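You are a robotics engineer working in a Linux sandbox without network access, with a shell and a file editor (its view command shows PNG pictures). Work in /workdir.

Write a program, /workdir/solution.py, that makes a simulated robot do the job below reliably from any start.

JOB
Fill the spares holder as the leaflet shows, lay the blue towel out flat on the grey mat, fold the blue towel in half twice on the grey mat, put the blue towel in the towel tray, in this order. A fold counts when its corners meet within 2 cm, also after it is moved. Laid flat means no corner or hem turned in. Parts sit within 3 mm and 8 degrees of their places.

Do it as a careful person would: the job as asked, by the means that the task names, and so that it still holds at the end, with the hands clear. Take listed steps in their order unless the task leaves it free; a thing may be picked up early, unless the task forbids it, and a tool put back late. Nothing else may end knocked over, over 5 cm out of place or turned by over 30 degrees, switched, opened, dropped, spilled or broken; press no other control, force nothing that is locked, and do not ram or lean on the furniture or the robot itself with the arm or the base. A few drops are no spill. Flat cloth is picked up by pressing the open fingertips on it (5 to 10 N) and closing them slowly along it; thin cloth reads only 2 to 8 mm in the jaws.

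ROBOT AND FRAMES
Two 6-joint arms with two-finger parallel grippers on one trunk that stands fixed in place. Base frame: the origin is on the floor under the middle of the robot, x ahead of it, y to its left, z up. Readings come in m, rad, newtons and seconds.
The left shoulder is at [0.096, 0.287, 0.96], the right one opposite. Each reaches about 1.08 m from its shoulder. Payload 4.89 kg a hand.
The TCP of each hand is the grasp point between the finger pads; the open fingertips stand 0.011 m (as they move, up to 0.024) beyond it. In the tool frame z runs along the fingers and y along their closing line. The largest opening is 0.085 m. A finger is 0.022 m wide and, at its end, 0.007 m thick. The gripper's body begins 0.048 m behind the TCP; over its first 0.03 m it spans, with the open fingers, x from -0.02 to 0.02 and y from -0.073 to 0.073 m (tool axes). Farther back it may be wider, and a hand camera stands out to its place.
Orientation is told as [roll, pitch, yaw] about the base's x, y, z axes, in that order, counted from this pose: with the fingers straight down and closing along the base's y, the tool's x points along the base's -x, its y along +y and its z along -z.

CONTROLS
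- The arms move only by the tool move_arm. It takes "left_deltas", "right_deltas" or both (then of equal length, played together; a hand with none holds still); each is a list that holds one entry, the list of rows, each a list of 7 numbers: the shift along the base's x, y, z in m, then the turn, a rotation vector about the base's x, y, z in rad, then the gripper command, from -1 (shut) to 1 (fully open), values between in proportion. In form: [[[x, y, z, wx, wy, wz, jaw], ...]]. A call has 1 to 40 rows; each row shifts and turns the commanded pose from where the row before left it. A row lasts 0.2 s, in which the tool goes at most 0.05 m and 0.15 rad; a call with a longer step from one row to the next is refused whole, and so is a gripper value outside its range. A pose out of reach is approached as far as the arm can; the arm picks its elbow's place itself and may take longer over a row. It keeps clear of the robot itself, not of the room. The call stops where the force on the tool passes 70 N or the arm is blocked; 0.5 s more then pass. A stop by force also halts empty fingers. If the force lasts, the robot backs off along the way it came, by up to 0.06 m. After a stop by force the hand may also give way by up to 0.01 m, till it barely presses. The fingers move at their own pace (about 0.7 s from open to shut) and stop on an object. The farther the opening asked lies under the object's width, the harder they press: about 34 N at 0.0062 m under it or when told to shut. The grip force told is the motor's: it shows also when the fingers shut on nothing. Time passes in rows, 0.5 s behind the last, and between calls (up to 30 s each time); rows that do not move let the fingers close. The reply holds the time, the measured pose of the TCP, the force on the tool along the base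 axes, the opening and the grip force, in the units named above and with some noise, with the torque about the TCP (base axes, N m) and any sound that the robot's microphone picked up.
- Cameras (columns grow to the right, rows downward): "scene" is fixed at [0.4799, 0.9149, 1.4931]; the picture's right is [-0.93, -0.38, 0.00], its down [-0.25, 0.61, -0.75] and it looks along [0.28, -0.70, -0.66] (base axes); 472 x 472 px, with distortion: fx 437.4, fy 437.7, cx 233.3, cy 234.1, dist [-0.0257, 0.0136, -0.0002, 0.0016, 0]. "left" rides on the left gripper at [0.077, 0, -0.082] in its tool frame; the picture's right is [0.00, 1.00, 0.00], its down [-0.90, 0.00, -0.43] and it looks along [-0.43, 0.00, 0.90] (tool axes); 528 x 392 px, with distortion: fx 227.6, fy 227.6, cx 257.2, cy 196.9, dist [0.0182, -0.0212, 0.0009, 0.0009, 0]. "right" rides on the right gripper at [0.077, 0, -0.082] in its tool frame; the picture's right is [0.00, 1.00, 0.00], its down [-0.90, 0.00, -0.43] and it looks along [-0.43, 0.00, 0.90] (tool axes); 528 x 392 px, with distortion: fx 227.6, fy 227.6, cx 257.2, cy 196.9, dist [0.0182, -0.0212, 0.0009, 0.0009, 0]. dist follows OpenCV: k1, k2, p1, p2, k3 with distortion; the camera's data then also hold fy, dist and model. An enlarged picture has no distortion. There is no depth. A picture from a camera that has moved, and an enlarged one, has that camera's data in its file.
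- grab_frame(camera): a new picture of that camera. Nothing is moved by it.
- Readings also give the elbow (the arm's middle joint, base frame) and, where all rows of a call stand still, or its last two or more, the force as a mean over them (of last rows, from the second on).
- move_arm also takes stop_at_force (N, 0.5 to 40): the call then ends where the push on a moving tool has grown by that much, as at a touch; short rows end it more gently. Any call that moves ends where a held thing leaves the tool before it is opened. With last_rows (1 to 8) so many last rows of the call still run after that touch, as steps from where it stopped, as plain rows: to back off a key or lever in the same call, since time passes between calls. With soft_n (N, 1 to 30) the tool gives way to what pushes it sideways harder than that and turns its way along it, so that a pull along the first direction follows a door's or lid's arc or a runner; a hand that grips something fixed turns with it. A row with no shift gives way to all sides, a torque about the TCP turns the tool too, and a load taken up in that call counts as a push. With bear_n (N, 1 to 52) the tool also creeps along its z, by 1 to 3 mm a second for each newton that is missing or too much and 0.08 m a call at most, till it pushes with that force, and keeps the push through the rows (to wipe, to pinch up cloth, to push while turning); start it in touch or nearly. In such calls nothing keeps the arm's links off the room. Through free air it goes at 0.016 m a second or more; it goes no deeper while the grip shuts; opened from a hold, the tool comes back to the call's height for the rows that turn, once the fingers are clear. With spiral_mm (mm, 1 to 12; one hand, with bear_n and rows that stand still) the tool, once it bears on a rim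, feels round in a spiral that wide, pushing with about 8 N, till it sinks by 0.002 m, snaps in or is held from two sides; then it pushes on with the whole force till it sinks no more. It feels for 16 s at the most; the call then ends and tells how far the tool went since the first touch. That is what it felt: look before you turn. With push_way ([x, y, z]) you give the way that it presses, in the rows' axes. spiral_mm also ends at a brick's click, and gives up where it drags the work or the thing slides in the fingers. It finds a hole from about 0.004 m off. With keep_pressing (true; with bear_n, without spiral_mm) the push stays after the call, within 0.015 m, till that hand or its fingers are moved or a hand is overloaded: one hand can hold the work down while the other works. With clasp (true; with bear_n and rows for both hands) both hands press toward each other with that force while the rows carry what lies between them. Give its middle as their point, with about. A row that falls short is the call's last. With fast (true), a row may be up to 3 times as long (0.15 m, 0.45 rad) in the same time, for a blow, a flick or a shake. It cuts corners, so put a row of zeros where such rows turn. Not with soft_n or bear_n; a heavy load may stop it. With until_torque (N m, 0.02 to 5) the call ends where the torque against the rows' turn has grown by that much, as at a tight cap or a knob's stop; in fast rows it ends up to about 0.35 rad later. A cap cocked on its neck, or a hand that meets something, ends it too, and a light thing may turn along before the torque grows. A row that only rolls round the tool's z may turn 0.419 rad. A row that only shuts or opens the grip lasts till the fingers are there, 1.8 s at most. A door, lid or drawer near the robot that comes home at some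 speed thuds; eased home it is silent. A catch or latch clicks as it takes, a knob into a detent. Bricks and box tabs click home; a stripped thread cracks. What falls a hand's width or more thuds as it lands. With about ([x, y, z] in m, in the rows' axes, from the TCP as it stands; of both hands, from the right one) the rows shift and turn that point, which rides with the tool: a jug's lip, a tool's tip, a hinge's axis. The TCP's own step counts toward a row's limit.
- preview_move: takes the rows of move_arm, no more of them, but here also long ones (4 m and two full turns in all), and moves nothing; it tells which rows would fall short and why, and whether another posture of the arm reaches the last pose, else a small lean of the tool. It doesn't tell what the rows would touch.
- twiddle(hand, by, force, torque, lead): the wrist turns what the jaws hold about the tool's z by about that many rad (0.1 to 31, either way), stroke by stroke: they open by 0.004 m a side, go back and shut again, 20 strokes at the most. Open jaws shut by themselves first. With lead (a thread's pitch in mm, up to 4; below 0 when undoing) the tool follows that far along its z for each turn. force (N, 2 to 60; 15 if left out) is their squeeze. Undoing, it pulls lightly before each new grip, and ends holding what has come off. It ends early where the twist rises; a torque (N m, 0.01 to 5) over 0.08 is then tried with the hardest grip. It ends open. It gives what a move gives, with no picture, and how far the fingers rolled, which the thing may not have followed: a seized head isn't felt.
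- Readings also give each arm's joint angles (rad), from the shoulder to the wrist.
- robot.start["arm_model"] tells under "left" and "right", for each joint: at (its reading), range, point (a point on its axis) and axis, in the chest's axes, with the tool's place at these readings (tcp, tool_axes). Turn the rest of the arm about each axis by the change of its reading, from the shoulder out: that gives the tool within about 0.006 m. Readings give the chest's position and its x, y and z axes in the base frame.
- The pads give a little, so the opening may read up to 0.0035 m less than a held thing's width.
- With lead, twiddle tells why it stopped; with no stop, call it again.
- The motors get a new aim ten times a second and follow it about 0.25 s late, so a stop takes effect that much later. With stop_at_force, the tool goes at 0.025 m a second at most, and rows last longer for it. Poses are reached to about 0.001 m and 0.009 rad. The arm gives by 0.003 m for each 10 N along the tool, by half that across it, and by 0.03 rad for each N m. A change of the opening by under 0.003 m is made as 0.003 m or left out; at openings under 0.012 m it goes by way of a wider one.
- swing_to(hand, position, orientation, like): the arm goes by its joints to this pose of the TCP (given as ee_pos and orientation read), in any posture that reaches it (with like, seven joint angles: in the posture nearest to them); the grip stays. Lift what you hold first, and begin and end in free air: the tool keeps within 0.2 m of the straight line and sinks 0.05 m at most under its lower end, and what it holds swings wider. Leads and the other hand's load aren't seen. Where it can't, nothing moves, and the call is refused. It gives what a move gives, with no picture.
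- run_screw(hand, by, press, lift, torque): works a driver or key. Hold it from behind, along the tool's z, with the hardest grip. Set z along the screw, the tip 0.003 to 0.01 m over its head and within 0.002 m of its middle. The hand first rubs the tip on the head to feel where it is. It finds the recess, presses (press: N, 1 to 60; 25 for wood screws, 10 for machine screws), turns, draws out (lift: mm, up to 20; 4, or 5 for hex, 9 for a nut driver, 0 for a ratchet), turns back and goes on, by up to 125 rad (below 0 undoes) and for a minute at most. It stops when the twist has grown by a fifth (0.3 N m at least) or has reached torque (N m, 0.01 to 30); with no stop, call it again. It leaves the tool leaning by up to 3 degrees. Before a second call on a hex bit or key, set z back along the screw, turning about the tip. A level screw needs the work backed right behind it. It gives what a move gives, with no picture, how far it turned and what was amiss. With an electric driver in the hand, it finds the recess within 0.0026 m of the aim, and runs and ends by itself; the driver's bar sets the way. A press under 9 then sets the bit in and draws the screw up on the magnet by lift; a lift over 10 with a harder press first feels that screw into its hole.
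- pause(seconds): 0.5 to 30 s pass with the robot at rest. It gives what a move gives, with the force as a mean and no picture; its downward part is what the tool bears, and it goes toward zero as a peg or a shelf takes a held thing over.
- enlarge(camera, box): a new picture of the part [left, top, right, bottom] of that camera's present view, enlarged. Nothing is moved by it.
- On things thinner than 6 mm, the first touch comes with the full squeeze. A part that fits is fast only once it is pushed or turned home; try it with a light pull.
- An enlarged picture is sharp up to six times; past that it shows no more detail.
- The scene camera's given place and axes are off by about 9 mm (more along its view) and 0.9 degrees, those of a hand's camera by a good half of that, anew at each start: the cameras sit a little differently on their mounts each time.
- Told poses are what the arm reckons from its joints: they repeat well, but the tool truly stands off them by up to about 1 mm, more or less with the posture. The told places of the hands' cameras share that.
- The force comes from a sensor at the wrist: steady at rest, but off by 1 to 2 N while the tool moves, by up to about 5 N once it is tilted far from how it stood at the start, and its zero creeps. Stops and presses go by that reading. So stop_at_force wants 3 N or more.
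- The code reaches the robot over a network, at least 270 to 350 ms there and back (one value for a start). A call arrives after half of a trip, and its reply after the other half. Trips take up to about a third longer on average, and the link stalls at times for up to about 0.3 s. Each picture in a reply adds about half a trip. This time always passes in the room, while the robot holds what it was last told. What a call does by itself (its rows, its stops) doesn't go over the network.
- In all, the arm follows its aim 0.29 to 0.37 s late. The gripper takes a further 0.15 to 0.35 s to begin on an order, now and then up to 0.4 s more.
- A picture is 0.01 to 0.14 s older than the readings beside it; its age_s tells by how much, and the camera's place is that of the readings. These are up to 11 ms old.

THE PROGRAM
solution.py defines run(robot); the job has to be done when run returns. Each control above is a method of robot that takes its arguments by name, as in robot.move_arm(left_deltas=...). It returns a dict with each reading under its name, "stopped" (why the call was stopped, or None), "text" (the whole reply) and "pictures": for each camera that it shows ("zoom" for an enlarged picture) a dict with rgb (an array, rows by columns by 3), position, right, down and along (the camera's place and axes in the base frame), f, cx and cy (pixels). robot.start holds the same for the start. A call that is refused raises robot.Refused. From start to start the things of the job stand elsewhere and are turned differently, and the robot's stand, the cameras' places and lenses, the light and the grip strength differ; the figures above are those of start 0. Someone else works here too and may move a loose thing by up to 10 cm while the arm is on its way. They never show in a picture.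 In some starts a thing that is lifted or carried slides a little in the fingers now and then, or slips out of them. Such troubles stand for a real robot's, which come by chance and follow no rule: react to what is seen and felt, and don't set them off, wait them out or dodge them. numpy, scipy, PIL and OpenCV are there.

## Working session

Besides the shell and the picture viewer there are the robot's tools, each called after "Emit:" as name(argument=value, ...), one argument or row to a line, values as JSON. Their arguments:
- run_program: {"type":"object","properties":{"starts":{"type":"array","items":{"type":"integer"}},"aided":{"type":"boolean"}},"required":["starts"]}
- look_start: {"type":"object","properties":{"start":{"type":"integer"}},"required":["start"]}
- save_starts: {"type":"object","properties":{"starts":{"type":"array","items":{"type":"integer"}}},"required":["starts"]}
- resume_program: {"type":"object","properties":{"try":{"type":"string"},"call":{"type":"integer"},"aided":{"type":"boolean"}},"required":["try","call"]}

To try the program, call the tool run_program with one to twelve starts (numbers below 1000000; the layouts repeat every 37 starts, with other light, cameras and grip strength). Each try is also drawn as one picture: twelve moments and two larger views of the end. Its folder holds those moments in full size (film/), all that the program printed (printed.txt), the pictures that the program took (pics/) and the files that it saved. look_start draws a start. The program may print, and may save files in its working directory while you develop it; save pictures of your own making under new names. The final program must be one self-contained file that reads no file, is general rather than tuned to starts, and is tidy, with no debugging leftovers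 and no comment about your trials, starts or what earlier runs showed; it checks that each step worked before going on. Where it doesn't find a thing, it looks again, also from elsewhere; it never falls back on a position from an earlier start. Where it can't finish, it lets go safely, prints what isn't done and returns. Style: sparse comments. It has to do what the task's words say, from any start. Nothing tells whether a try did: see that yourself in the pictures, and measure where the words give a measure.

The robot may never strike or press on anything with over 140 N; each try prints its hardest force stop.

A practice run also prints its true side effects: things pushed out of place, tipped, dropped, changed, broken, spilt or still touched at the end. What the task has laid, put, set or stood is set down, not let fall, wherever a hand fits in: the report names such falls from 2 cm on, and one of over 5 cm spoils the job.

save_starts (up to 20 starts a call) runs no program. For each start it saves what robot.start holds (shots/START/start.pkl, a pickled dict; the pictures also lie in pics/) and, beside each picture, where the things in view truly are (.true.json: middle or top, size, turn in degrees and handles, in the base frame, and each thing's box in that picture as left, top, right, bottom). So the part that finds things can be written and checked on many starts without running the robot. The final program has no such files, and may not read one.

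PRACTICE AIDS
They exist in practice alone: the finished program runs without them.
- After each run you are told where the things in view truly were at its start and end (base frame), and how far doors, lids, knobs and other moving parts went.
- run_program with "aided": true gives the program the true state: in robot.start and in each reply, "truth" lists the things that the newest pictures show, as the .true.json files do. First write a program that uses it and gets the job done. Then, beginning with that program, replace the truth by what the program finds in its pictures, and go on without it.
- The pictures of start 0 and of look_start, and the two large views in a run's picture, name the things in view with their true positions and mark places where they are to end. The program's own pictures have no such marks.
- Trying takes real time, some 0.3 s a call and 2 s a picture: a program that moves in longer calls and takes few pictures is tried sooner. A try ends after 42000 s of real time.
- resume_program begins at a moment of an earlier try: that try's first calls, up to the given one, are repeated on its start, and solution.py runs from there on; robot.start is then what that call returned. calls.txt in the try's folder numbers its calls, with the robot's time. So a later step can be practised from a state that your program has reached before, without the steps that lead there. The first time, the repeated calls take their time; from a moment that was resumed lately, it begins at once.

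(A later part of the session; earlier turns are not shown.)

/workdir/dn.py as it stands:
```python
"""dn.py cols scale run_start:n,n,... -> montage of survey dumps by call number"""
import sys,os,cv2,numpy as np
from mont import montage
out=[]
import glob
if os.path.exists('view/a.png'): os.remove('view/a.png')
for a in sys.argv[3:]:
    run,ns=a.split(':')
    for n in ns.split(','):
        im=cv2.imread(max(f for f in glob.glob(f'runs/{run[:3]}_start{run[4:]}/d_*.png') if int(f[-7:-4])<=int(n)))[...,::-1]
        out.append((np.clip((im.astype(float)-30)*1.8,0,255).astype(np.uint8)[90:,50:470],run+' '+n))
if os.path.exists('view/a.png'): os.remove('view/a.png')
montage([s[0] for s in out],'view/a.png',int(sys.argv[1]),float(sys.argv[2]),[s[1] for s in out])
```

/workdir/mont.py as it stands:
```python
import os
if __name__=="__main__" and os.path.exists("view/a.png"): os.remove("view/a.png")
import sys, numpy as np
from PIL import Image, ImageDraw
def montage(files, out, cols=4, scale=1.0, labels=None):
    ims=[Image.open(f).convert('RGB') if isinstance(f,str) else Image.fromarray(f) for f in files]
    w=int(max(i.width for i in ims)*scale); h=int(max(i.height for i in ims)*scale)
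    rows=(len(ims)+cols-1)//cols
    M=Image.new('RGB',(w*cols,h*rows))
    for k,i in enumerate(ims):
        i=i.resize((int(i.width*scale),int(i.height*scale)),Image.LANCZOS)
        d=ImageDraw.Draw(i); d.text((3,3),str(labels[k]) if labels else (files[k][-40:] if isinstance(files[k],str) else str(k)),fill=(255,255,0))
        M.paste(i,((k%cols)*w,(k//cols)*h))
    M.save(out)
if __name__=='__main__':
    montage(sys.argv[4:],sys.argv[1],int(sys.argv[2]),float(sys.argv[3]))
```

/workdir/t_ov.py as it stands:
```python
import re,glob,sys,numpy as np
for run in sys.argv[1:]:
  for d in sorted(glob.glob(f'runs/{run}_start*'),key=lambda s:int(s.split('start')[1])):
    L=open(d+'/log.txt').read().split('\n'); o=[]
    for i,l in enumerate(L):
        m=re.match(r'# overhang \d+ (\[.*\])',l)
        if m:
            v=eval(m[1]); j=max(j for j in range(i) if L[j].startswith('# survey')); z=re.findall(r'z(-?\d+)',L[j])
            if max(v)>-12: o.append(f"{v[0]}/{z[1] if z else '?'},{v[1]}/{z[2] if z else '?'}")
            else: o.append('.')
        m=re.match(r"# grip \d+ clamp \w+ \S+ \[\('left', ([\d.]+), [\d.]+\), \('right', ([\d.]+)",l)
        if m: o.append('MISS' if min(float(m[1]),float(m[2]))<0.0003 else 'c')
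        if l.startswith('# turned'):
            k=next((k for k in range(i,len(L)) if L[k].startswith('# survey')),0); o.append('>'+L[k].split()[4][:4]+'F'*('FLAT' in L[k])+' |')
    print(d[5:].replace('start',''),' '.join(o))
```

```bash
cd /workdir && cat src/30_parts.py
```

```text
# log(red / green), log(blue / green) and log(brightness), all against the grey mat: means, then spreads
MATERIALS = {
    "table": ((-0.14, -0.15, -0.15), (0.045, 0.05, 0.4)),
    "shade": ((-0.14, -0.16, -0.8), (0.05, 0.06, 0.3)),
    "mat": ((0.0, 0.0, -0.1), (0.03, 0.03, 0.35)),
    "wood": ((0.27, -0.35, -0.2), (0.06, 0.08, 0.5)),
    "brass": ((0.26, -0.85, -0.4), (0.1, 0.22, 0.6)),
    "copper": ((0.48, -0.48, -0.1), (0.1, 0.14, 0.6)),
    "pink": ((0.38, -0.01, -0.3), (0.13, 0.08, 0.7)),
    "white": ((0.02, -0.11, 0.05), (0.045, 0.05, 0.5)),
    "black": ((-0.03, -0.14, -1.75), (0.13, 0.14, 0.35)),
}

# steps: (radius, from, to, material) up the axis; grip: (height of the fingertips, width there)
Kind = namedtuple("Kind", "name steps top bore grip")
WIDE_CUP = Kind("wide cup", ((0.015, 0, 0.027, "white"), (0.0115, 0.04, 0.048, "white")), "bright", 0.009, (0.018, 0.03))
GAS_LENS = Kind("gas lens", ((0.011, 0, 0.02, "brass"), (0.0047, 0.027, 0.0445, "copper")), "copper", 0, (0.029, 0.0095))
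SMALL_CUP = Kind("small cup", ((0.009, 0, 0.027, "pink"), (0.0065, 0.038, 0.047, "pink")), "pink", 0.0042, (0.018, 0.018))
BACK_CAP = Kind("back cap", ((0.0075, 0, 0.028, "black"), (0.004, 0.028, 0.042, "brass")), "brass", 0, (0.018, 0.015))

# the leaflet's plan, in its order: the part, and its hole from the holder's middle (back, left)
LEAFLET = [(kind, np.array([back, left])) for kind, back, lefts in (
    (WIDE_CUP, 0.024, (0.0884, 0.0402)), (GAS_LENS, 0.024, (-0.0047, -0.0465, -0.0884)),
    (SMALL_CUP, -0.024, (0.0884, 0.0443, 0.0004)), (BACK_CAP, -0.024, (-0.0445, -0.0884))) for left in lefts]
HOLDER = np.array([0.096, 0.23])
HOLDER_HEIGHT = 0.0185
HOLE_DEPTH = 0.0135

KINDS = (WIDE_CUP, GAS_LENS, SMALL_CUP, BACK_CAP)
Part = namedtuple("Part", "kind foot axis score")
Grip = namedtuple("Grip", "height width lean")
LEVEL_AXES = [np.append(heading(angle), 0) for angle in np.radians(np.arange(0, 360, 15))]


def ring(count, first=0.0, last=2 * np.pi):
    angles = first + (last - first) * (np.arange(count) + 0.5) / count
    return np.stack([np.cos(angles), np.sin(angles)], -1)


def sample(image, pixels):
    flat = pixels.reshape(-1, 2).astype(np.float32)
    sheet = np.resize(flat, (len(flat) // 1024 + 1, 1024, 2))
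    found = cv2.remap(image, sheet, None, cv2.INTER_LINEAR).reshape(-1, *image.shape[2:])
    return found[:len(flat)].reshape(*pixels.shape[:-1], *image.shape[2:])


class Sight:
    """A view sorted into materials, in which parts and holes can be found."""

    def __init__(self, view, grey):
        self.view = view
        colour = cv2.GaussianBlur(view.rgb.astype(np.float32), (0, 0), 0.6) / np.float32(grey) + 0.03
        self.tone = np.log(colour + 0.12)
        r, g, b = np.moveaxis(colour, -1, 0)
        values = np.log(np.dstack([r / g, b / g, (r + g + b) / 3]))
        odds = {name: np.exp(-0.5 * (((values - mean) / spread) ** 2).sum(-1)) for name, (mean, spread) in MATERIALS.items()}
        total = sum(odds.values()) + 0.003
        self.maps = {name: (odd / total).astype(np.float32) for name, odd in odds.items()}
        self.maps["ground"] = sum(self.maps[name] for name in ("table", "shade", "mat", "wood"))
        self.maps["bright"] = self.maps["white"] * np.clip(3 * values[..., 2] + 1.5, 0, 1).astype(np.float32)
        self.maps["dark"] = np.clip(-1.6 * values[..., 2] - 0.4, 0, 1).astype(np.float32)

    def frame(self, feet, axis):
        """Across the axis: the ways toward the camera and sideways."""
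        side = np.cross(axis, self.view.place - feet)
        side /= np.linalg.norm(side, axis=-1, keepdims=True)
        return np.stack([np.cross(side, axis), side, np.broadcast_to(axis, side.shape)], -2)

    def likeness(self, kind, feet, axis, lowest=0.0):
        """For each cue to such a part at each of the feet: how much of it shows, and how much is in view."""
        cues = []
        for radius, low, high, material in kind.steps:
            heights = np.linspace(max(low, lowest) + 0.002, high - 0.002, 3)
            cues.append((material, [(*xy, z) for xy in radius * ring(3, -1.3, 1.3) for z in heights]))
        if axis[2] > 0.5:
            cues.append((kind.top, [(*xy, high) for xy in ring(8) * (radius + kind.bore) / 2]))
            if kind.bore:
                cues.append(("dark", [(*xy, high) for xy in ring(4) * kind.bore / 2]))
            cues.append(("ground", [(*xy, lowest + 0.002) for xy in ring(6, -2, 2) * (kind.steps[0][0] + 0.004)]))
        else:
            cues += [("ground", [(0, side * (radius + 0.003), z) for z in np.linspace(low + 0.003, high, 3)])
                     for radius, low, high, _ in kind.steps for side in (1, -1)]
            cues += [("ground", [(0, side * 0.003, z) for side in (1, -1)]) for z in (-0.004 - kind.steps[0][0], high + 0.004 + radius)]
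        frames, shown = self.frame(feet, axis), []
        side_on = np.clip(2.5 * np.linalg.norm(np.cross(axis, self.view.place - feet), axis=1) / np.linalg.norm(self.view.place - feet, axis=1), 0, 1)
        for material, spots in cues:
            points = feet[:, None] + np.array(spots) @ frames
            clear = clear_of_fingers(self.view, points) * side_on[:, None] ** 2
            shown.append(((sample(self.maps[material], self.view.project(points)) * clear).mean(1), clear.mean(1)))
        return np.array(shown)

    def contrast(self, points, normals, shifts):
        """The strength of the edges along an outline, for each shift of it."""
        depth = np.linalg.norm(points.mean(0) - self.view.place)
        normals = normals * max(0.0004, 0.9 * depth / self.view.matrix[0, 0])
        pixels = [self.view.project(points + shifts[:, None] + sign * normals) for sign in (1, -1)]
        inside = np.all((pixels[0] > 2) & (pixels[0] < np.array(self.tone.shape[1::-1]) - 3), (0, 2))
        step = np.linalg.norm(sample(self.tone, pixels[0]) - sample(self.tone, pixels[1]), axis=-1)
        return np.tanh(step[:, inside] / 0.7).mean(1) if inside.any() else np.zeros(len(shifts))

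    def best_shift(self, points, normals, reach, ways=np.eye(3)[:2]):
        shift = np.zeros(3)
        for half, cell in ((reach, 0.0004), (0.0005, 0.0001)):
            steps = np.arange(-half, half + cell / 2, cell)
            shifts = shift + np.stack(np.meshgrid(*[steps] * len(ways)), -1).reshape(-1, len(ways)) @ ways
            strength = self.contrast(points, normals, shifts)
            shift = shifts[np.argmax(strength)]
        return shift, strength.max()

    def outline(self, kind, foot, axis=UP, top=True, below=1.0):
        """Points on a part's visible edges, with their outward normals."""
        spots = []
        for radius, low, high, _ in kind.steps:
            heights = np.arange(low + 0.001, min(high, below), 0.002)
            spots += [(0, s * radius, z, 0, s, 0) for z in heights for s in (1, -1)]
        if top:
            spots += [(*(way * r), high, *way, 0) for r in (radius, kind.bore) if r for way in ring(32)]
        spots += [(*(way * kind.steps[0][0]), 0, *way, 0) for way in ring(20, -1.3, 1.3)]
        spots, frame = np.array(spots), self.frame(foot, axis)
        return foot + spots[:, :3] @ frame, spots[:, 3:] @ frame


def agreement(sights, kind, feet, axis, lowest=0.0):
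    shown = np.sum([s.likeness(kind, feet, axis, lowest) for s in sights], 0)
    cues = shown[:, 0] / np.maximum(shown[:, 1], 0.6)
    strict = 0.5 if axis[2] else 0.7
    return np.minimum((1 - strict) * cues.mean(0) + strict * cues.min(0), 0.99)


def find_parts(sights, kind, ground, axes=(UP,)):
    """Those points of the ground at which the sights agree on a part of this kind, the best first."""
    radius, _, high, material = kind.steps[0]
    found = []
    for axis in axes:
        feet = ground + UP * radius * (1 - axis[2])
        fronts = [feet + axis * high / 2 + radius * s.frame(feet, axis)[:, 0] for s in sights]
        feet = feet[np.max([sample(s.maps[material], s.view.project(p)) for s, p in zip(sights, fronts)], 0) > 0.3]
        if len(feet):
            scores = agreement(sights, kind, feet, axis)
            found += [Part(kind, foot, axis, score) for foot, score in zip(feet, scores) if score > 0.4]
    return apart(found)


def middle_of(part):
    return part.foot + part.axis * 0.02


def apart(parts):
    """The best of those parts that claim the same spot."""
    kept = []
    for part in sorted(parts, key=lambda p: -p.score):
        if all(distance(middle_of(part)[:2], middle_of(k)[:2]) > 0.004 + part.kind.steps[0][0] + 0.8 * k.kind.steps[0][0] for k in kept):
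            kept.append(part)
    return kept


def gap_to_box(points, middle, way, half):
    """Distances of points from a rectangle whose first side runs along way."""
    local = (np.atleast_2d(points)[:, :2] - middle[:2]) @ np.array([way, across(way)]).T
    return np.linalg.norm(np.maximum(abs(local) - half, 0), axis=1)


class HolderWork:
    """Fills the spares holder with the left hand."""

    hand = "left"

    def __init__(self, arms, bench):
        self.arms, self.bench = arms, bench
        self.top = bench.table_z + HOLDER_HEIGHT
        self.grid = Grid(bench.mat + [-0.01, 0.3], np.array([0.25, 0.36]), 0.002)
        self.middle = self.turn = self.spots = self.held = None
        self.parts, self.filled, self.missed = [], {}, False

    def note(self, *a):
        pass

    def hole(self, index):
        back, left = LEAFLET[index][1]
        return np.array([*(self.middle + back * heading(self.turn) + left * across(heading(self.turn))), self.top])

    def sight(self, point=None, half=110):
        """An enlarged picture round the point, or of all that the fingers leave free."""
        view = self.arms.look(self.hand, [82, 0, 442, 270]) if point is None else self.arms.look_at(self.hand, point, half)
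        return Sight(view, self.bench.grey[self.hand])

    def locate_holder(self, sights):
        wood = np.max([s.view.plan(self.grid, self.top, s.maps["wood"]) for s in sights], 0)
        wood = np.min([np.where(clear_of_fingers(s.view, self.grid.points(self.top)), s.view.plan(self.grid, self.top, 1 - s.maps["table"] - s.maps["mat"]), 1)
                       for s in sights] + [wood], 0)
        fill = ndimage.uniform_filter(wood, np.round(HOLDER / self.grid.cell).astype(int) | 1, mode="constant")
        best = np.unravel_index(np.argmax(fill), fill.shape)
        if fill[best] < 0.5:
            raise Trouble("the holder was not found")
        self.middle = self.grid.place(best[::-1])
        fits = []
        for self.turn in np.radians(np.arange(-3, 3.1, 0.5)):
            fits.append((*sights[0].best_shift(*self.rims(), 0.006), self.turn))
        shift, _, self.turn = max(fits, key=lambda fit: fit[1])
        self.middle = self.middle + shift[:2]

    def rims(self, near=None):
        """The rims of the empty holes, with their normals."""
        ways = np.c_[ring(24), np.zeros(24)]
        empty = [k for k in range(len(LEAFLET)) if k not in self.filled and (near is None or distance(self.hole(k), near) < 0.07)]
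        points = [self.hole(k) + ways * (LEAFLET[k][0].steps[0][0] + 0.0003) for k in empty]
        return np.concatenate(points), np.tile(ways, (len(empty), 1))

    def ground(self, sights):
        """The points of the table, the mat and the holder on which a part could stand."""
        points = self.grid.points(0)
        on_holder = gap_to_box(points.reshape(-1, 3), self.middle, heading(self.turn), HOLDER / 2).reshape(self.grid.shape) < 0.003
        points[..., 2] = np.where(on_holder, self.top, self.bench.floor(points))
        green = np.max([s.view.plan(self.grid, self.bench.table_z, s.maps["table"] + s.maps["shade"]) for s in sights], 0)
        level = ndimage.binary_opening(green > 0.6, iterations=2) | (points[..., 2] > self.bench.table_z)
        level = cv2.morphologyEx(np.pad(level, 40).astype(np.uint8), cv2.MORPH_CLOSE, np.ones((31, 31)))[40:-40, 40:-40]
        return points[ndimage.binary_erosion(level, iterations=4)]

    def survey(self):
        """Look at the holder and the parts from several sides."""
        arms, sights = self.arms, []
        for offset, yaw in (((-0.14, 0.38), 0.0), ((-0.04, 0.2), 1.3), ((-0.07, 0.48), -1.1), ((-0.16, 0.12), 0.0)):
            arms.move({self.hand: pose(self.bench.mat + offset, self.bench.table_z + 0.26, yaw, heading(yaw) * 0.15), self.hand + "_width": FULL_OPEN})
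            sights.append(self.sight())
        if self.spots is None:
            self.locate_holder(sights)
            self.spots = self.ground(sights)
        seats = [Part(kind, self.hole(k) - UP * HOLE_DEPTH, UP, 1.0) for k, (kind, _) in enumerate(LEAFLET)]
        scores = [agreement(sights, seat.kind, seat.foot[None], UP, HOLE_DEPTH)[0] for seat in seats]
        self.filled = {k: seat for k, seat in enumerate(seats) if scores[k] > 0.33}
        self.parts = self.loose([p for kind in KINDS for p in find_parts(sights, kind, self.spots)])
        sure = [p.kind for p in [*self.parts, *self.filled.values()] if p.score > 0.48]
        missing = [kind for kind in KINDS if sure.count(kind) < sum(k is kind for k, _ in LEAFLET)]
        self.parts = self.loose(self.parts + [p for kind in missing for p in find_parts(sights, kind, self.spots, LEVEL_AXES)])
        self.note("parts", self.parts)
        self.note("seats", np.array(scores))

    def loose(self, found):
        """Those of the found parts that aren't in the holder."""
        return [p for p in apart([*self.filled.values(), *found]) if p.score < 1]

    def look_closer(self, part):
        """The part's exact place as seen from above it; its neighbours are noted anew."""
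        sight = self.sight(middle_of(part))
        near = self.spots[np.linalg.norm(self.spots - part.foot, axis=1) < 0.065]
        seen = self.loose([p for kind in KINDS for p in find_parts([sight], kind, near)])
        axes = [axis for axis in LEVEL_AXES if abs(axis @ part.axis) > 0.85]
        again = [p for p in (find_parts([sight], part.kind, near, axes) if axes else seen)
                 if p.kind is part.kind and distance(middle_of(p), middle_of(part)) < (0.02 if axes else 0.008)]
        self.parts = [p for p in apart(self.parts + seen) if distance(middle_of(p), middle_of(part)) > 0.014]
        if not again:
            raise Trouble(f"the {part.kind.name} is no longer where it was")
        if axes:
            return again[0]
        return again[0]._replace(foot=again[0].foot + sight.best_shift(*sight.outline(part.kind, again[0].foot), 0.004)[0])

    def room(self, xy, yaw, width, others, holder):
        """The least gap between the open fingers and the things round them."""
        gaps, way = [0.012], heading(yaw)
        for side in (1, -1):
            finger, half = xy + side * across(way) * (width / 2 + 0.0055), np.array([0.011, 0.0055])
            gaps += [gap_to_box(p.foot + p.axis * along, finger, way, half)[0] - p.kind.steps[0][0] for p in others for along in (0, 0.04)]
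            if holder:
                corners = finger + (np.array([[1, 1], [1, -1], [-1, 1], [-1, -1]]) * half) @ np.array([way, across(way)])
                gaps.append(gap_to_box(corners, self.middle, heading(self.turn), HOLDER / 2).min() * 4 - 0.01)
        return min(gaps)

    def at(self, foot, grip, yaw):
        """The pose that holds, with this grip, an upright part whose foot is there."""
        p = tip_pose(foot[:2], foot[2] + grip.height, yaw, heading(yaw) * grip.lean, grip.width)
        return shifted(p, heading(yaw) * 0.01 * np.sin(grip.lean))

    def best_yaw(self, foot, grip, width, others):
        """The yaw with the most room at which the hand reaches down to the foot; and its merit."""
        radial, options = bearing(self.arms.outward(self.hand, foot)), [(-1.0, 0.0)]
        low = foot[2] + grip.height < self.top + 0.0015
        for turn in np.radians(np.arange(-90, 91, 10)):
            p = self.at(foot, grip, radial + turn)
            if min(self.arms.spare_reach(self.hand, raised(p, dz)) for dz in (0, 0.07)) > 0.012:
                options.append((self.room(foot[:2], radial + turn, width, others, low) - 0.003 * abs(turn), radial + turn))
        return max(options)

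    def plan_grip(self, part, index):
        """Merit, grip, and the yaws for picking the part and for setting it into its hole."""
        others = [p for p in self.parts if p is not part] + list(self.filled.values())
        plans = []
        for lean, higher in itertools.product((0.0, 0.12, 0.25, 0.4), (0.0, 0.003)):
            grip = Grip(part.kind.grip[0] + higher, part.kind.grip[1], lean)
            pick = self.best_yaw(part.foot, grip, part.kind.steps[0][0] * 2 + 0.007, others)
            put = self.best_yaw(self.hole(index) - UP * HOLE_DEPTH, grip, grip.width + 0.006, others)
            plans.append((min(pick[0], put[0]) + 0.1 * (pick[0] + put[0]) - 0.02 * lean - 2 * higher, grip, pick[1], put[1]))
        return max(plans)

    def travel(self, goal, width=None):
        """Rise, then go over the parts to the goal."""
        arms, hand = self.arms, self.hand
        up = raised(arms.aim[hand], max(goal[2] - arms.aim[hand][2], 0))
        return arms.move({hand: up, "step": 0.025}, {hand: goal, hand + "_width": arms.opening[hand] if width is None else width, "step": 0.04})

    def clamp(self, kind, spot, width, opening):
        """Lower the open fingers round a part and shut them."""
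        arms, hand = self.arms, self.hand
        clear = self.bench.table_z + 0.057 - fingertips(spot, width)[2]
        arms.move({hand: raised(spot, clear + 0.024), hand + "_width": opening, "rows": 2}, {hand: raised(spot, clear)})
        if arms.move({hand: spot, "step": 0.005}, stop_at_force=5) and arms.aim[hand][2] > spot[2] + 0.002:
            raise Trouble(f"the fingers met something beside the {kind.name}")
        arms.move({hand + "_width": 0.0})
        self.held = kind
        self.note("held", arms.width(hand), width)
        if abs(arms.width(hand) - width) > 0.005:
            self.release()
            raise Trouble(f"the {kind.name} is not in the fingers")

    def carry(self, goal):
        stopped = self.travel(goal)
        if self.arms.width(self.hand) < 0.004:
            kind, self.held = self.held, None
            raise Trouble(f"the {kind.name} slipped from the fingers")
        if stopped:
            raise Trouble(stopped)

    def touch_down(self, most):
        self.arms.move({self.hand: raised(self.arms.aim[self.hand], -most), "step": 0.0015}, stop_at_force=4)

    def release(self):
        """Open a little and rise clear of the parts."""
        arms, hand = self.arms, self.hand
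        rise = max(self.bench.table_z + 0.085 - fingertips(arms.aim[hand])[2], 0)
        arms.move({hand + "_width": max(arms.width(hand) + 0.006, 0.016)}, {hand: raised(arms.aim[hand], rise), "step": 0.02})
        self.held = None

    def free_spot(self):
        spots = [np.array([*(self.bench.mat + offset), self.bench.mat_z]) for offset in ((-0.13, 0.06), (-0.06, 0.1), (-0.14, 0.13))]
        return max(spots, key=lambda spot: min([0.12] + [distance(p.foot, spot) for p in self.parts]))

    def put_aside(self):
        """Stand what is still held on the mat."""
        arms, hand = self.arms, self.hand
        if self.held and arms.width(hand) > 0.004:
            spot = self.free_spot()
            yaw = bearing(arms.outward(hand, spot))
            down = tip_pose(spot[:2], spot[2] + self.held.grip[0] + 0.018, yaw, heading(yaw) * np.hypot(*arms.aim[hand][4:]), 0.02)
            self.travel(raised(down, 0.05))
            arms.move({hand: down, "step": 0.02})
            self.touch_down(0.045)
        self.release()

    def pick(self, part, index):
        merit, grip, yaw, put_yaw = self.plan_grip(part, index)
        if merit < -0.5:
            raise Trouble(f"a {part.kind.name} is out of reach")
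        self.travel(raised(self.at(part.foot, grip, yaw), 0.08 - grip.height), 0.06)
        part = self.look_closer(part)
        width, others = part.kind.steps[0][0] * 2 + 0.007, self.parts + list(self.filled.values())
        if self.room(part.foot[:2], yaw, width, others, False) < min(merit, 0.002):
            yaw = self.best_yaw(part.foot, grip, width, others)[1]
        self.note("pick", part.kind.name, part.foot, part.score, merit, np.array(grip), yaw, put_yaw)
        self.clamp(part.kind, self.at(part.foot, grip, yaw), grip.width, width)
        return grip, put_yaw

    def insert(self, index, grip, yaw):
        arms, hand, kind = self.arms, self.hand, self.held
        foot = np.array([*self.hole(index)[:2], self.bench.table_z + 0.066])
        self.carry(self.at(foot, grip, yaw))
        sight = self.sight(foot - UP * 0.012, 80)
        shift, _ = sight.best_shift(*self.rims(self.hole(index)), 0.003)
        slide, seen = sight.best_shift(*sight.outline(kind, foot, top=False, below=0.012), 0.012, UP[None])
        self.note("hole", shift * 1000, "slide", slide[2] * 1000, seen, arms.width(hand))
        rim = self.at(self.hole(index) + shift, grip, yaw)
        arms.move({hand: shifted(arms.aim[hand], shift)}, {hand: raised(rim, 0.004 - min(slide[2], 0)), "step": 0.02})
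        for spiral in (3, 6):
            arms.move({hand: arms.aim[hand], "rows": 8}, bear_n=8, push_way=[0, 0, -1], spiral_mm=spiral)
            sunk = rim[2] - arms.aim[hand][2]
            if sunk > HOLE_DEPTH - 0.003:
                break
        self.note("sunk", (rim[:3] - arms.aim[hand][:3]) * 1000)
        if sunk - min(slide[2] + 0.003, 0) < 0.006:
            raise Trouble(f"the {kind.name} did not go into its hole")
        self.release()
        self.filled[index] = Part(kind, self.hole(index) - UP * HOLE_DEPTH, UP, 1.0)

    def over_lying(self, part, xy, yaw, width, dz=0.0):
        """The pose with the fingertips at xy on the ground on which the part lies."""
        radial = bearing(self.arms.outward(self.hand, xy))
        yaw = radial + wrap(yaw - radial, np.pi)
        return self.arms.tips(self.hand, xy, part.foot[2] - part.kind.steps[0][0] + 0.0015 + dz, yaw, width=width, way=heading(yaw))

    def room_beside(self, part, xy, yaw, opening):
        return self.room(xy, yaw, opening, self.parts + list(self.filled.values()), part.foot[2] < self.top)

    def move_clear(self, part):
        """Take a hemmed-in fallen part by its ends and lay it on the mat."""
        arms, hand, length = self.arms, self.hand, part.kind.steps[-1][2]
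        yaw, middle = bearing(part.axis) + np.pi / 2, (part.foot + part.axis * length / 2)[:2]
        xy = max((middle + heading(yaw) * aside for aside in (0, 0.004, -0.004, 0.007, -0.007)),
                 key=lambda xy: min(self.room_beside(part, xy, yaw, length + 0.012), 0.002))
        self.travel(self.over_lying(part, xy, yaw, length, 0.085))
        self.clamp(part.kind, self.over_lying(part, xy, yaw, length), length, length + 0.012)
        spot = self.free_spot()
        down = tip_pose(spot[:2], spot[2] + 0.012, arms.aim[hand][3], arms.aim[hand][4:], length)
        self.carry(raised(down, 0.075))
        arms.move({hand: down, "step": 0.025})
        self.touch_down(0.018)
        self.release()

    def stand_up(self, part):
        """Bring a fallen part to the mat, take it aslant there and set it on its foot."""
        arms, hand, width = self.arms, self.hand, part.kind.steps[0][0] * 2
        self.travel(self.over_lying(part, middle_of(part)[:2], bearing(part.axis), width, 0.085), 0.06)
        part = self.look_closer(part)
        self.note("pick", part.kind.name, middle_of(part), part.score, part.axis)
        body, yaw = (part.foot + 0.013 * part.axis)[:2], bearing(part.axis)
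        hemmed_in = self.room_beside(part, body, yaw, width + 0.011) < -0.002
        by_ends, self.missed = hemmed_in != self.missed, not self.missed
        if by_ends:
            self.move_clear(part)
            self.missed = False
            return
        self.clamp(part.kind, self.over_lying(part, body, yaw, width), width, width + (0.005 if hemmed_in else 0.011))
        self.missed = False
        spot = self.free_spot()
        axis = across(arms.outward(hand, spot))
        sense = np.sign(heading(arms.aim[hand][3]) @ part.axis[:2])
        yaw, slant = bearing(sense * axis), (0.96 if sense > 0 else 0.61)
        level = tip_pose(spot[:2], spot[2] + 0.004, yaw, np.zeros(2), width)
        level[4:] = Rotation.from_euler("z", yaw - arms.aim[hand][3]).apply([*arms.aim[hand][4:], 0])[:2]
        self.carry(raised(level, 0.085))
        arms.move({hand: raised(level, 0.008), "step": 0.025})
        self.touch_down(0.015)
        self.held = None
        aslant = tip_pose(spot[:2], spot[2] + 0.0015, yaw, -axis * slant, width)
        arms.move({hand + "_width": width + 0.007}, {hand: raised(aslant, 0.003), "rows": 8}, {hand: aslant}, {hand + "_width": 0.0})
        upright = tip_pose(spot[:2], spot[2] + 0.02, yaw, axis * (np.pi / 2 - slant), width)
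        if arms.width(hand) > width - 0.005:
            arms.move({hand: raised(aslant, 0.03), "step": 0.015}, {hand: raised(upright, 0.01)}, {hand: upright})
            self.touch_down(0.02)
        self.release()

    def fill(self):
        """Set the parts into their holes in the leaflet's order, until a look shows them all there."""
        for _ in range(14):
            try:
                self.survey()
                empty = [index for index in range(len(LEAFLET)) if index not in self.filled]
                if not empty:
                    return
                for index in empty:
                    kind = LEAFLET[index][0]
                    choices = [p for p in self.parts if p.kind is kind]
                    if not choices:
                        raise Trouble(f"no {kind.name} was found")
                    part = max(choices, key=lambda p: min(p.score, 0.55) + (self.plan_grip(p, index)[0] if p.axis[2] else -0.05))
                    if not part.axis[2]:
                        self.stand_up(part)
                        break
                    self.insert(index, *self.pick(part, index))
            except Trouble as trouble:
                print("holder:", trouble)
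                self.note("trouble", str(trouble))
                self.put_aside()
        raise Trouble("the spares holder is not filled")
```

```bash
cd /workdir && awk '$1>=276 && $1<=303 || /^#/' runs/042_start63/log.txt | awk '/^276 /{f=1} /^303 /{f=0} f' | cut -c1-190; python3 dn.py 4 0.8 042_63:280,292 042_53:372,386,556 042_57:474 042_62:462 042_54:505
```

```text
276 move_arm wall 1057 t 652.3 | l [0.7204, 0.0066, 1.1185] F [-0.1, -2.7, -0.4] w 0.002 | r [0.7207, -0.1875, 1.117] F [-0.5, 4.0, -0.4] w 0.0027 
# span 276 0.1944 1.8
277 move_arm wall 1088 t 659.5 | l [0.9083, 0.0076, 0.7827] F [-0.2, -2.3, -0.6] w 0.002 | r [0.9103, -0.187, 0.779] F [-0.4, 3.3, 0.4] w 0.0027 
278 move_arm wall 1094 t 661.4 | l [0.9081, 0.0074, 0.7829] F [-0.2, 0.5, -0.5] w 0.016 | r [0.911, -0.187, 0.7793] F [-0.1, 1.2, -0.1] w 0.0155 
279 move_arm wall 1100 t 664.0 | l [0.9283, 0.0291, 0.8433] F [-0.9, -0.4, -1.2] w 0.016 | r [0.9325, -0.2084, 0.8389] F [-0.4, 1.2, -0.5] w 0.016 
280 move_arm wall 1102 t 668.6 | l [0.5805, 0.2583, 1.0414] F [0.6, -0.3, -0.6] w 0.016 | r [0.675, -0.1995, 1.0851] F [0.3, 1.0, -1.0] w 0.0853 
281 grab_frame wall 1102 towel [[0.937, -0.165, 0.757], [0.837, -0.025, 0.746], [0.74, -0.012, 0.746], [0.694, -0.12, 0.762]] open 0.62 top 0.771
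# survey 281 share 0.654 truth 0.62
282 move_arm wall 1106 t 674.1 | l [0.5802, 0.26, 1.0398] F [0.3, -0.5, -0.4] w 0.016 | r [0.7327, -0.1004, 0.7713] F [0.0, 0.8, 0.0] w 0.0132 
283 move_arm wall 1110 t 676.1 | r [0.7327, -0.1007, 0.7697] F [-1.5, 0.5, 4.9] w 0.0132 {'bear_n': 5}
284 move_arm wall 1117 t 678.9 | r [0.7049, -0.1172, 0.7581] F [1.8, 2.0, 3.2] w 0.08 {'bear_n': 5}
285 move_arm wall 1121 t 680.6 | r [0.7039, -0.1178, 0.8267] F [-0.1, 1.2, -0.7] w 0.0795 
# ironed 285 near right
286 move_arm wall 1123 t 685.0 | l [0.5801, 0.26, 1.0398] F [-0.1, 0.1, 0.0] w 0.016 | r [0.6728, -0.2009, 1.0849] F [0.3, 1.0, -1.2] w 0.0853 
287 grab_frame wall 1124 towel [[0.937, -0.164, 0.756], [0.837, -0.025, 0.746], [0.74, -0.014, 0.746], [0.67, -0.133, 0.759]] open 0.63 top 0.771
# survey 287 share 0.662 truth 0.63
# overhang 287 [-119, -77]
288 move_arm wall 1127 t 689.1 | l [0.772, 0.0119, 0.7723] F [-0.4, -0.5, 0.0] w 0.0 | r [0.733, -0.1242, 0.7717] F [0.2, 0.8, -0.2] w 0.0 
289 move_arm wall 1160 t 695.9 | l [0.627, -0.018, 0.7694] F [5.4, 2.3, 7.1] w 0.0 | r [0.6269, -0.1636, 0.7693] F [3.4, 2.4, 4.7] w 0.0 {'bear_n': 5.5}
290 move_arm wall 1165 t 697.3 | l [0.6242, -0.0188, 0.8264] F [-0.4, -0.3, -0.4] w 0.0 | r [0.6247, -0.1644, 0.8256] F [-0.3, 0.8, -0.6] w 0.0 
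291 move_arm wall 1170 t 699.9 | l [0.5801, 0.2607, 1.04] F [-0.2, -0.3, -0.4] w 0.0 | r [0.5942, -0.1997, 1.0857] F [-0.2, 0.7, -0.7] w 0.0853 
292 grab_frame wall 1170 towel [[0.869, -0.238, 0.745], [0.723, -0.055, 0.746], [0.597, -0.04, 0.741], [0.573, -0.163, 0.749]] open 0.62 top 0.771
# survey 292 share 0.638 truth 0.62
# overhang 292 [0, 21]
# trouble 292 the hands would get in each other's way
293 move_arm wall 1172 t 703.1 | r [0.5808, -0.4598, 1.0393] F [0.1, 1.1, -0.8] w 0.0853 
294 move_arm wall 1174 t 707.8 | l [0.6999, -0.1187, 0.7856] F [-0.3, -0.3, -0.2] w 0.0 
295 move_arm wall 1175 t 709.5 | l [0.7, -0.1186, 0.7857] F [0.1, -0.4, 0.5] w 0.0348 
296 move_arm wall 1176 t 711.1 | l [0.7005, -0.1193, 0.8755] F [0.4, 0.2, -0.6] w 0.0348 
297 move_arm wall 1178 t 714.1 | l [0.5802, 0.2611, 1.0395] F [-0.1, -0.6, 0.4] w 0.0348 | r [0.6752, -0.1994, 1.0857] F [0.1, 0.2, -0.8] w 0.0853 
298 grab_frame wall 1178 towel [[0.869, -0.238, 0.745], [0.723, -0.055, 0.746], [0.597, -0.04, 0.741], [0.573, -0.163, 0.749]] open 0.62 top 0.771
# survey 298 share 0.632 truth 0.62
# overhang 298 [0, 21]
# trouble 298 the hands would get in each other's way
299 move_arm wall 1180 t 717.6 | r [0.5808, -0.4588, 1.0394] F [-0.4, 0.9, 0.1] w 0.0853 
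300 move_arm wall 1181 t 719.4 | l [0.5805, 0.2605, 1.0398] F [-0.5, 0.3, -0.1] w 0.0348 
301 move_arm wall 1182 t 721.7 | l [0.5804, 0.2608, 1.0397] F [-0.4, 0.3, -0.1] w 0.0348 | r [0.6751, -0.1985, 1.0863] F [0.0, 0.8, -0.7] w 0.0853 
302 grab_frame wall 1182 towel [[0.869, -0.238, 0.745], [0.723, -0.055, 0.746], [0.597, -0.04, 0.741], [0.573, -0.163, 0.749]] open 0.62 top 0.771
# survey 302 share 0.632 truth 0.62
# overhang 302 [0, 21]
# trouble 302 the hands would get in each other's way
```

View /workdir/view/a.png

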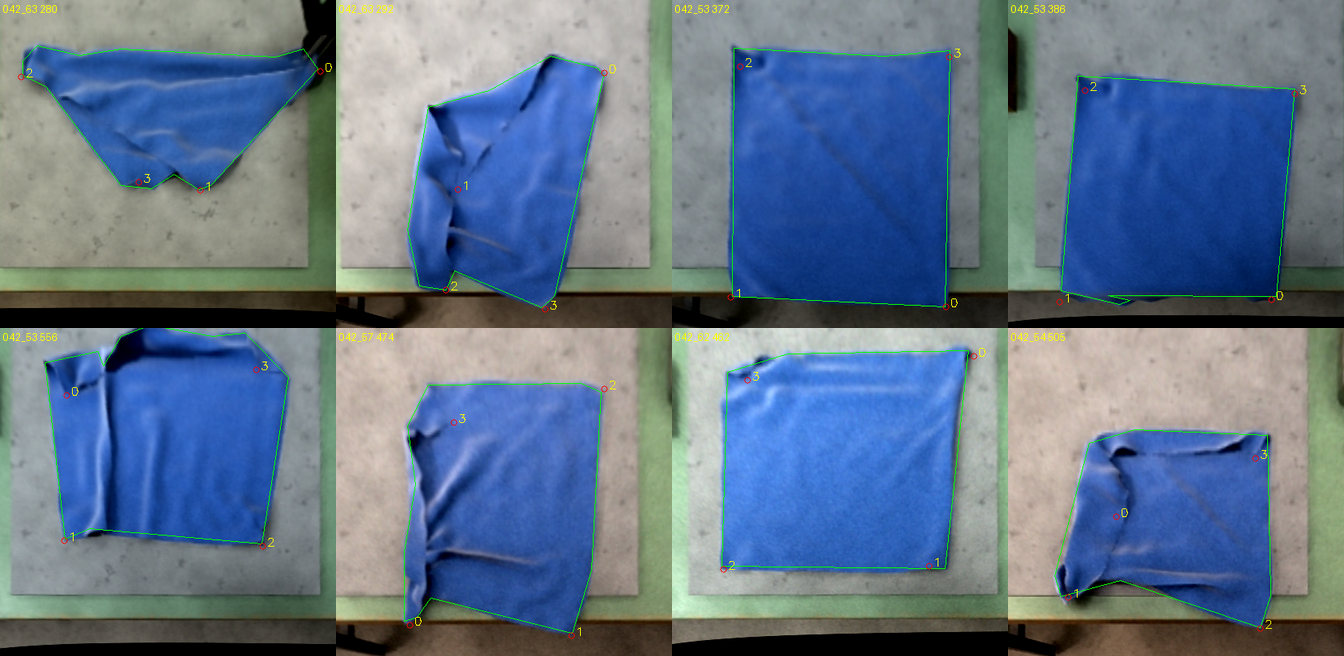

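```bash
cd /workdir && awk '/^362 /{f=1} /^394 /{f=0} f' runs/042_start53/log.txt | cut -c1-200 | grep -v "w 0.085"; python3 t_ov.py 042 | head -70
```

```text
362 move_arm wall 1649 t 890.8 | l [0.9621, 0.1475, 0.8694] F [-1.1, -0.1, -0.5] w 0.014 | r [0.9612, -0.0885, 0.8702] F [0.8, 0.1, -1.2] w 0.0137 
# turned 362
363 move_arm wall 1651 t 894.6 | l [0.5793, 0.4101, 1.0393] F [-0.5, 0.0, -0.1] w 0.014 | r [0.6734, -0.05, 1.0866] F [0.3, -0.4, -0.9] w 0.0846 
364 grab_frame wall 1652 towel [[0.639, -0.106, 0.748], [0.64, 0.165, 0.746], [0.932, 0.161, 0.768], [0.954, -0.1, 0.757]] open 0.99 top 0.768
# survey 364 share 1.008 truth 0.99 | 2/26 z24 | 1/4 z2 | 0/2 z4 | -3/2 z13 [272 313 273 314] skew 7 mid [-20 -18] FLAT
365 move_arm wall 1654 t 898.9 | l [0.9528, 0.1707, 0.8888] F [-0.7, -0.1, -0.6] w 0.0698 | r [0.9494, -0.1041, 0.8896] F [0.0, 0.4, -0.9] w 0.0698 
366 enlarge wall 1654 towel [[0.639, -0.106, 0.748], [0.64, 0.165, 0.746], [0.932, 0.161, 0.768], [0.954, -0.1, 0.757]] open 0.99 top 0.768
# far 366 left 21.2
# overhang 366 [-47, -45]
367 move_arm wall 1657 t 903.3 | l [0.6938, 0.1384, 0.7717] F [-0.3, -0.9, 0.3] w 0.0 | r [0.6919, -0.079, 0.7715] F [-1.0, 0.5, -0.5] w 0.0 
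368 move_arm wall 1675 t 908.0 | l [0.6249, 0.1413, 0.7689] F [4.4, -0.3, 5.1] w 0.0 | r [0.6252, -0.0801, 0.7689] F [3.8, 0.3, 5.5] w 0.0 {'bear_n': 5.5}
369 move_arm wall 1679 t 909.5 | l [0.6231, 0.1411, 0.8264] F [-0.6, -0.2, -0.4] w 0.0 | r [0.623, -0.0797, 0.8255] F [-0.5, 0.2, -0.3] w 0.0 
371 grab_frame wall 1681 towel [[0.576, -0.102, 0.738], [0.588, 0.167, 0.742], [0.877, 0.155, 0.768], [0.889, -0.106, 0.758]] open 0.97 top 0.768
# survey 371 share 0.999 truth 0.97 | 3/26 z24 | 3/6 z-2 | 3/4 z-6 | -3/3 z14 [273 310 277 312] skew 14 mid [-80 -20] FLAT
# overhang 371 [6, 19]
372 move_arm wall 1684 t 915.8 | l [0.6385, 0.1352, 0.772] F [-0.8, 0.0, 0.0] w 0.0 | r [0.6295, -0.0788, 0.7723] F [-0.3, -0.1, -0.5] w 0.0 
373 move_arm wall 1694 t 918.9 | l [0.625, 0.1379, 0.7689] F [4.2, -2.0, 4.8] w 0.0 | r [0.625, -0.0796, 0.7689] F [3.1, 0.6, 4.6] w 0.0 {'bear_n': 5.5}
374 move_arm wall 1701 t 921.4 | l [0.6224, 0.1389, 0.8272] F [-0.8, 0.0, -1.1] w 0.0 | r [0.6234, -0.0794, 0.8267] F [-0.5, 0.5, -0.8] w 0.0 
376 grab_frame wall 1708 towel [[0.585, -0.05, 0.679], [0.579, 0.215, 0.709], [0.848, 0.181, 0.764], [0.843, -0.082, 0.759]] open 0.86 top 0.764
# survey 376 share 0.891 truth 0.86 | 3/24 z20 | 18/8 z-35 | 3/10 z-65 | -1/3 z15 [272 301 278 262] skew -29 mid [-98  15] 
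# overhang 376 [21, 20]
377 move_arm wall 1715 t 932.4 | l [0.5823, 0.2024, 0.7498] F [-2.6, -0.5, 0.5] w 0.0566 | r [0.5723, -0.0461, 0.7444] F [4.6, 2.4, -3.6] w 0.0562 
378 move_arm wall 1721 t 934.9 | l [0.5686, 0.2018, 0.7499] F [-1.7, -0.4, 1.1] w 0.0129 | r [0.5652, -0.0463, 0.7442] F [5.4, 2.9, -2.9] w 0.0133 
379 move_arm wall 1726 t 937.4 | l [0.5739, 0.2019, 0.7502] F [-3.9, 0.1, 0.5] w 0.0129 | r [0.5701, -0.046, 0.7442] F [4.1, 2.8, -3.7] w 0.0133 {'stop_at_force': 3} STOP stopped in row 8 (right hand)
380 move_arm wall 1731 t 939.5 | l [0.5711, 0.2021, 0.7513] F [-2.5, -0.1, 0.6] w 0.0 | r [0.5674, -0.0466, 0.7453] F [1.7, 3.8, -2.6] w 0.002 
# grip 380 clamp True 0.0002 [('left', 0.0, 1.17), ('right', 0.002, 1.45)]
# trouble 380 the overhanging corners would not be picked up
381 move_arm wall 1736 t 941.3 | l [0.5711, 0.2021, 0.7513] F [-2.2, -0.1, 0.8] w 0.0347 | r [0.5683, -0.0465, 0.7453] F [4.9, 3.4, -3.5] w 0.0347 
382 move_arm wall 1739 t 943.0 | l [0.5439, 0.2074, 0.8294] F [-3.3, -0.8, 0.6] w 0.0347 | r [0.5386, -0.0523, 0.8157] F [4.7, 2.1, -3.3] w 0.0347 
384 grab_frame wall 1743 towel [[0.585, -0.053, 0.682], [0.582, 0.212, 0.704], [0.847, 0.18, 0.765], [0.843, -0.082, 0.759]] open 0.86 top 0.765
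# survey 384 share 0.862 truth 0.86 | 3/24 z21 | 13/3 z-40 | 0/10 z-62 | 0/4 z15 [272 289 276 256] skew -25 mid [-96  14] 
# overhang 384 [10, 9]
385 move_arm wall 1746 t 951.8 | l [0.646, 0.1814, 0.7712] F [-0.3, 0.0, 0.1] w 0.0 | r [0.6413, -0.0368, 0.7727] F [-0.7, 0.3, -0.4] w 0.0 
386 move_arm wall 1760 t 955.7 | l [0.6245, 0.1427, 0.7689] F [1.8, 4.4, 5.3] w 0.0 | r [0.6237, -0.0793, 0.7687] F [0.4, 5.0, 5.4] w 0.0 {'bear_n': 5.5}
387 move_arm wall 1766 t 957.2 | l [0.6228, 0.1408, 0.8262] F [-0.7, -0.1, -0.3] w 0.0 | r [0.6228, -0.0811, 0.8261] F [-0.6, -0.3, -0.6] w 0.0 
389 grab_frame wall 1769 towel [[0.583, -0.088, 0.671], [0.59, 0.179, 0.683], [0.824, 0.165, 0.765], [0.833, -0.093, 0.757]] open 0.78 top 0.765
# survey 389 share 0.801 truth 0.78 | 3/22 z21 | 9/9 z-61 | 7/10 z-73 | -1/2 z13 [266 264 274 257] skew 7 mid [-107  -10] 
# overhang 389 [13, 24]
390 move_arm wall 1774 t 967.0 | l [0.5803, 0.162, 0.7516] F [-2.8, -0.6, 1.4] w 0.0566 | r [0.5755, -0.0838, 0.7469] F [4.8, 2.9, -2.7] w 0.0566 
391 move_arm wall 1780 t 969.5 | l [0.5676, 0.1613, 0.7513] F [-1.9, -0.5, 0.7] w 0.0129 | r [0.5667, -0.0833, 0.7469] F [5.3, 3.0, -2.9] w 0.0129 
392 move_arm wall 1786 t 972.0 | l [0.5727, 0.1623, 0.7506] F [-3.6, -0.3, 1.5] w 0.0129 | r [0.5713, -0.0834, 0.7469] F [3.7, 2.6, -3.4] w 0.0129 {'stop_at_force': 3} STOP stopped in row 8 (left hand
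393 move_arm wall 1791 t 974.1 | l [0.5712, 0.1627, 0.7497] F [-3.0, -0.2, 0.6] w 0.0 | r [0.5687, -0.0837, 0.7457] F [4.6, 2.4, -3.2] w 0.002 
# grip 393 clamp True 0.0001 [('left', 0.0, 1.23), ('right', 0.002, 1.39)]
# trouble 393 the overhanging corners would not be picked up
042_53 . 9/3,13/-8 c >1.01F | . 12/-5,18/-16 c >1.00F | . 6/-2,19/-6 21/-35,20/-65 MISS 10/-40,9/-62 13/-61,24/-73 MISS . 14/?,8/? MISS 11/?,5/? 23/?,21/? c >0.99F | -20/-3,-9/2 12/-8,21/0 c >0.98 | . 16/-10,7/-3 21/-18,20/-3 c >1.01F | . 14/-6,1/-1 19/-9,19/0 c >0.94 | . 21/-15,7/-3 21/-18,20/-20 c >0.95 | . 22/-13,15/-6 c >0.97F |
042_54 . 11/-2,19/-11 c >1.01F | . 23/?,14/? c >0.65 | . -3/?,16/? 19/?,17/? c >0.73 | . -25/?,10/? -9/?,16/? -8/?,19/?
042_55 . 19/-3,16/-13 c >1.00 | . 18/-7,18/-2 c >1.00F | . 23/-1,-7/-3 25/-9,12/5 c >1.00F |
042_56 . 10/-5,14/-8 c >1.01F | . 13/-4,22/-17 c >1.01F | . 20/-11,10/-12 c >1.02F | . 17/-3,18/-8 c >1.01F | . 19/?,21/? c >1.00F |
042_57 . 12/1,18/-8 c >1.00F | . -35/?,17/? 5/?,19/? 8/?,21/? MISS 7/?,19/? 2/?,23/? 8/?,23/? c >0.97 | . 21/-9,17/-1 c >1.00F | . 19/?,21/? c >0.99F | . 21/-13,20/-7 c >0.99F |
042_58 . 10/0,15/-11 c >1.01F | . 9/-6,13/-2 c >1.00F | . 23/-17,20/-14 c >1.01F |
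042_59 . 18/-10,19/-11 c >1.01F | . 21/-3,17/-11 c >1.00F | . 12/-2,19/5 c >1.00 | . 11/-8,20/-11 c >1.00F |
042_60 . 22/-15,13/-5 c >1.00F | . 24/?,25/? c >0.99F | . 8/0,14/5 c 6/7,9/0 13/9,22/-11 c >0.97 | . 17/-5,17/-3 c 13/-7,7/-7 19/-11,21/-27 c >0.99 | . 22/?,-5/? 24/?,13/? c >1.00F |
042_61 . 12/-4,14/-16 c >1.01F | . 12/0,22/-3 c >1.00F | . 18/-12,22/-4 c >0.99F |
042_62 . 15/-28,19/-13 c . 19/?,-33/? 27/?,1/? 25/?,15/? c >0.73 | . 20/?,16/? c >0.91 | . 18/-2,1/0 18/-10,18/-4 c >0.91 | . 19/-10,8/1 MISS . 16/?,5/? 31/?,17/? c >0.80 | . 11/?,19/? c >0.80 | . 22/?,7/? 24/?,16/? c >0.83 | . -4/?,7/? 6/?,21/? 11/?,24/? c >0.94 | . 16/6,19/-8 c >0.99F |
042_63 . 0/?,21/? 0/?,21/? 0/?,21/? . 20/-22,19/-12 c >1.00F | . 18/-12,23/-9 c >1.00F |
042_64 . 11/-1,17/-10 c >1.01F | . 23/-13,12/-1 c >1.01F | . 18/8,10/-9 c >1.00F |
```

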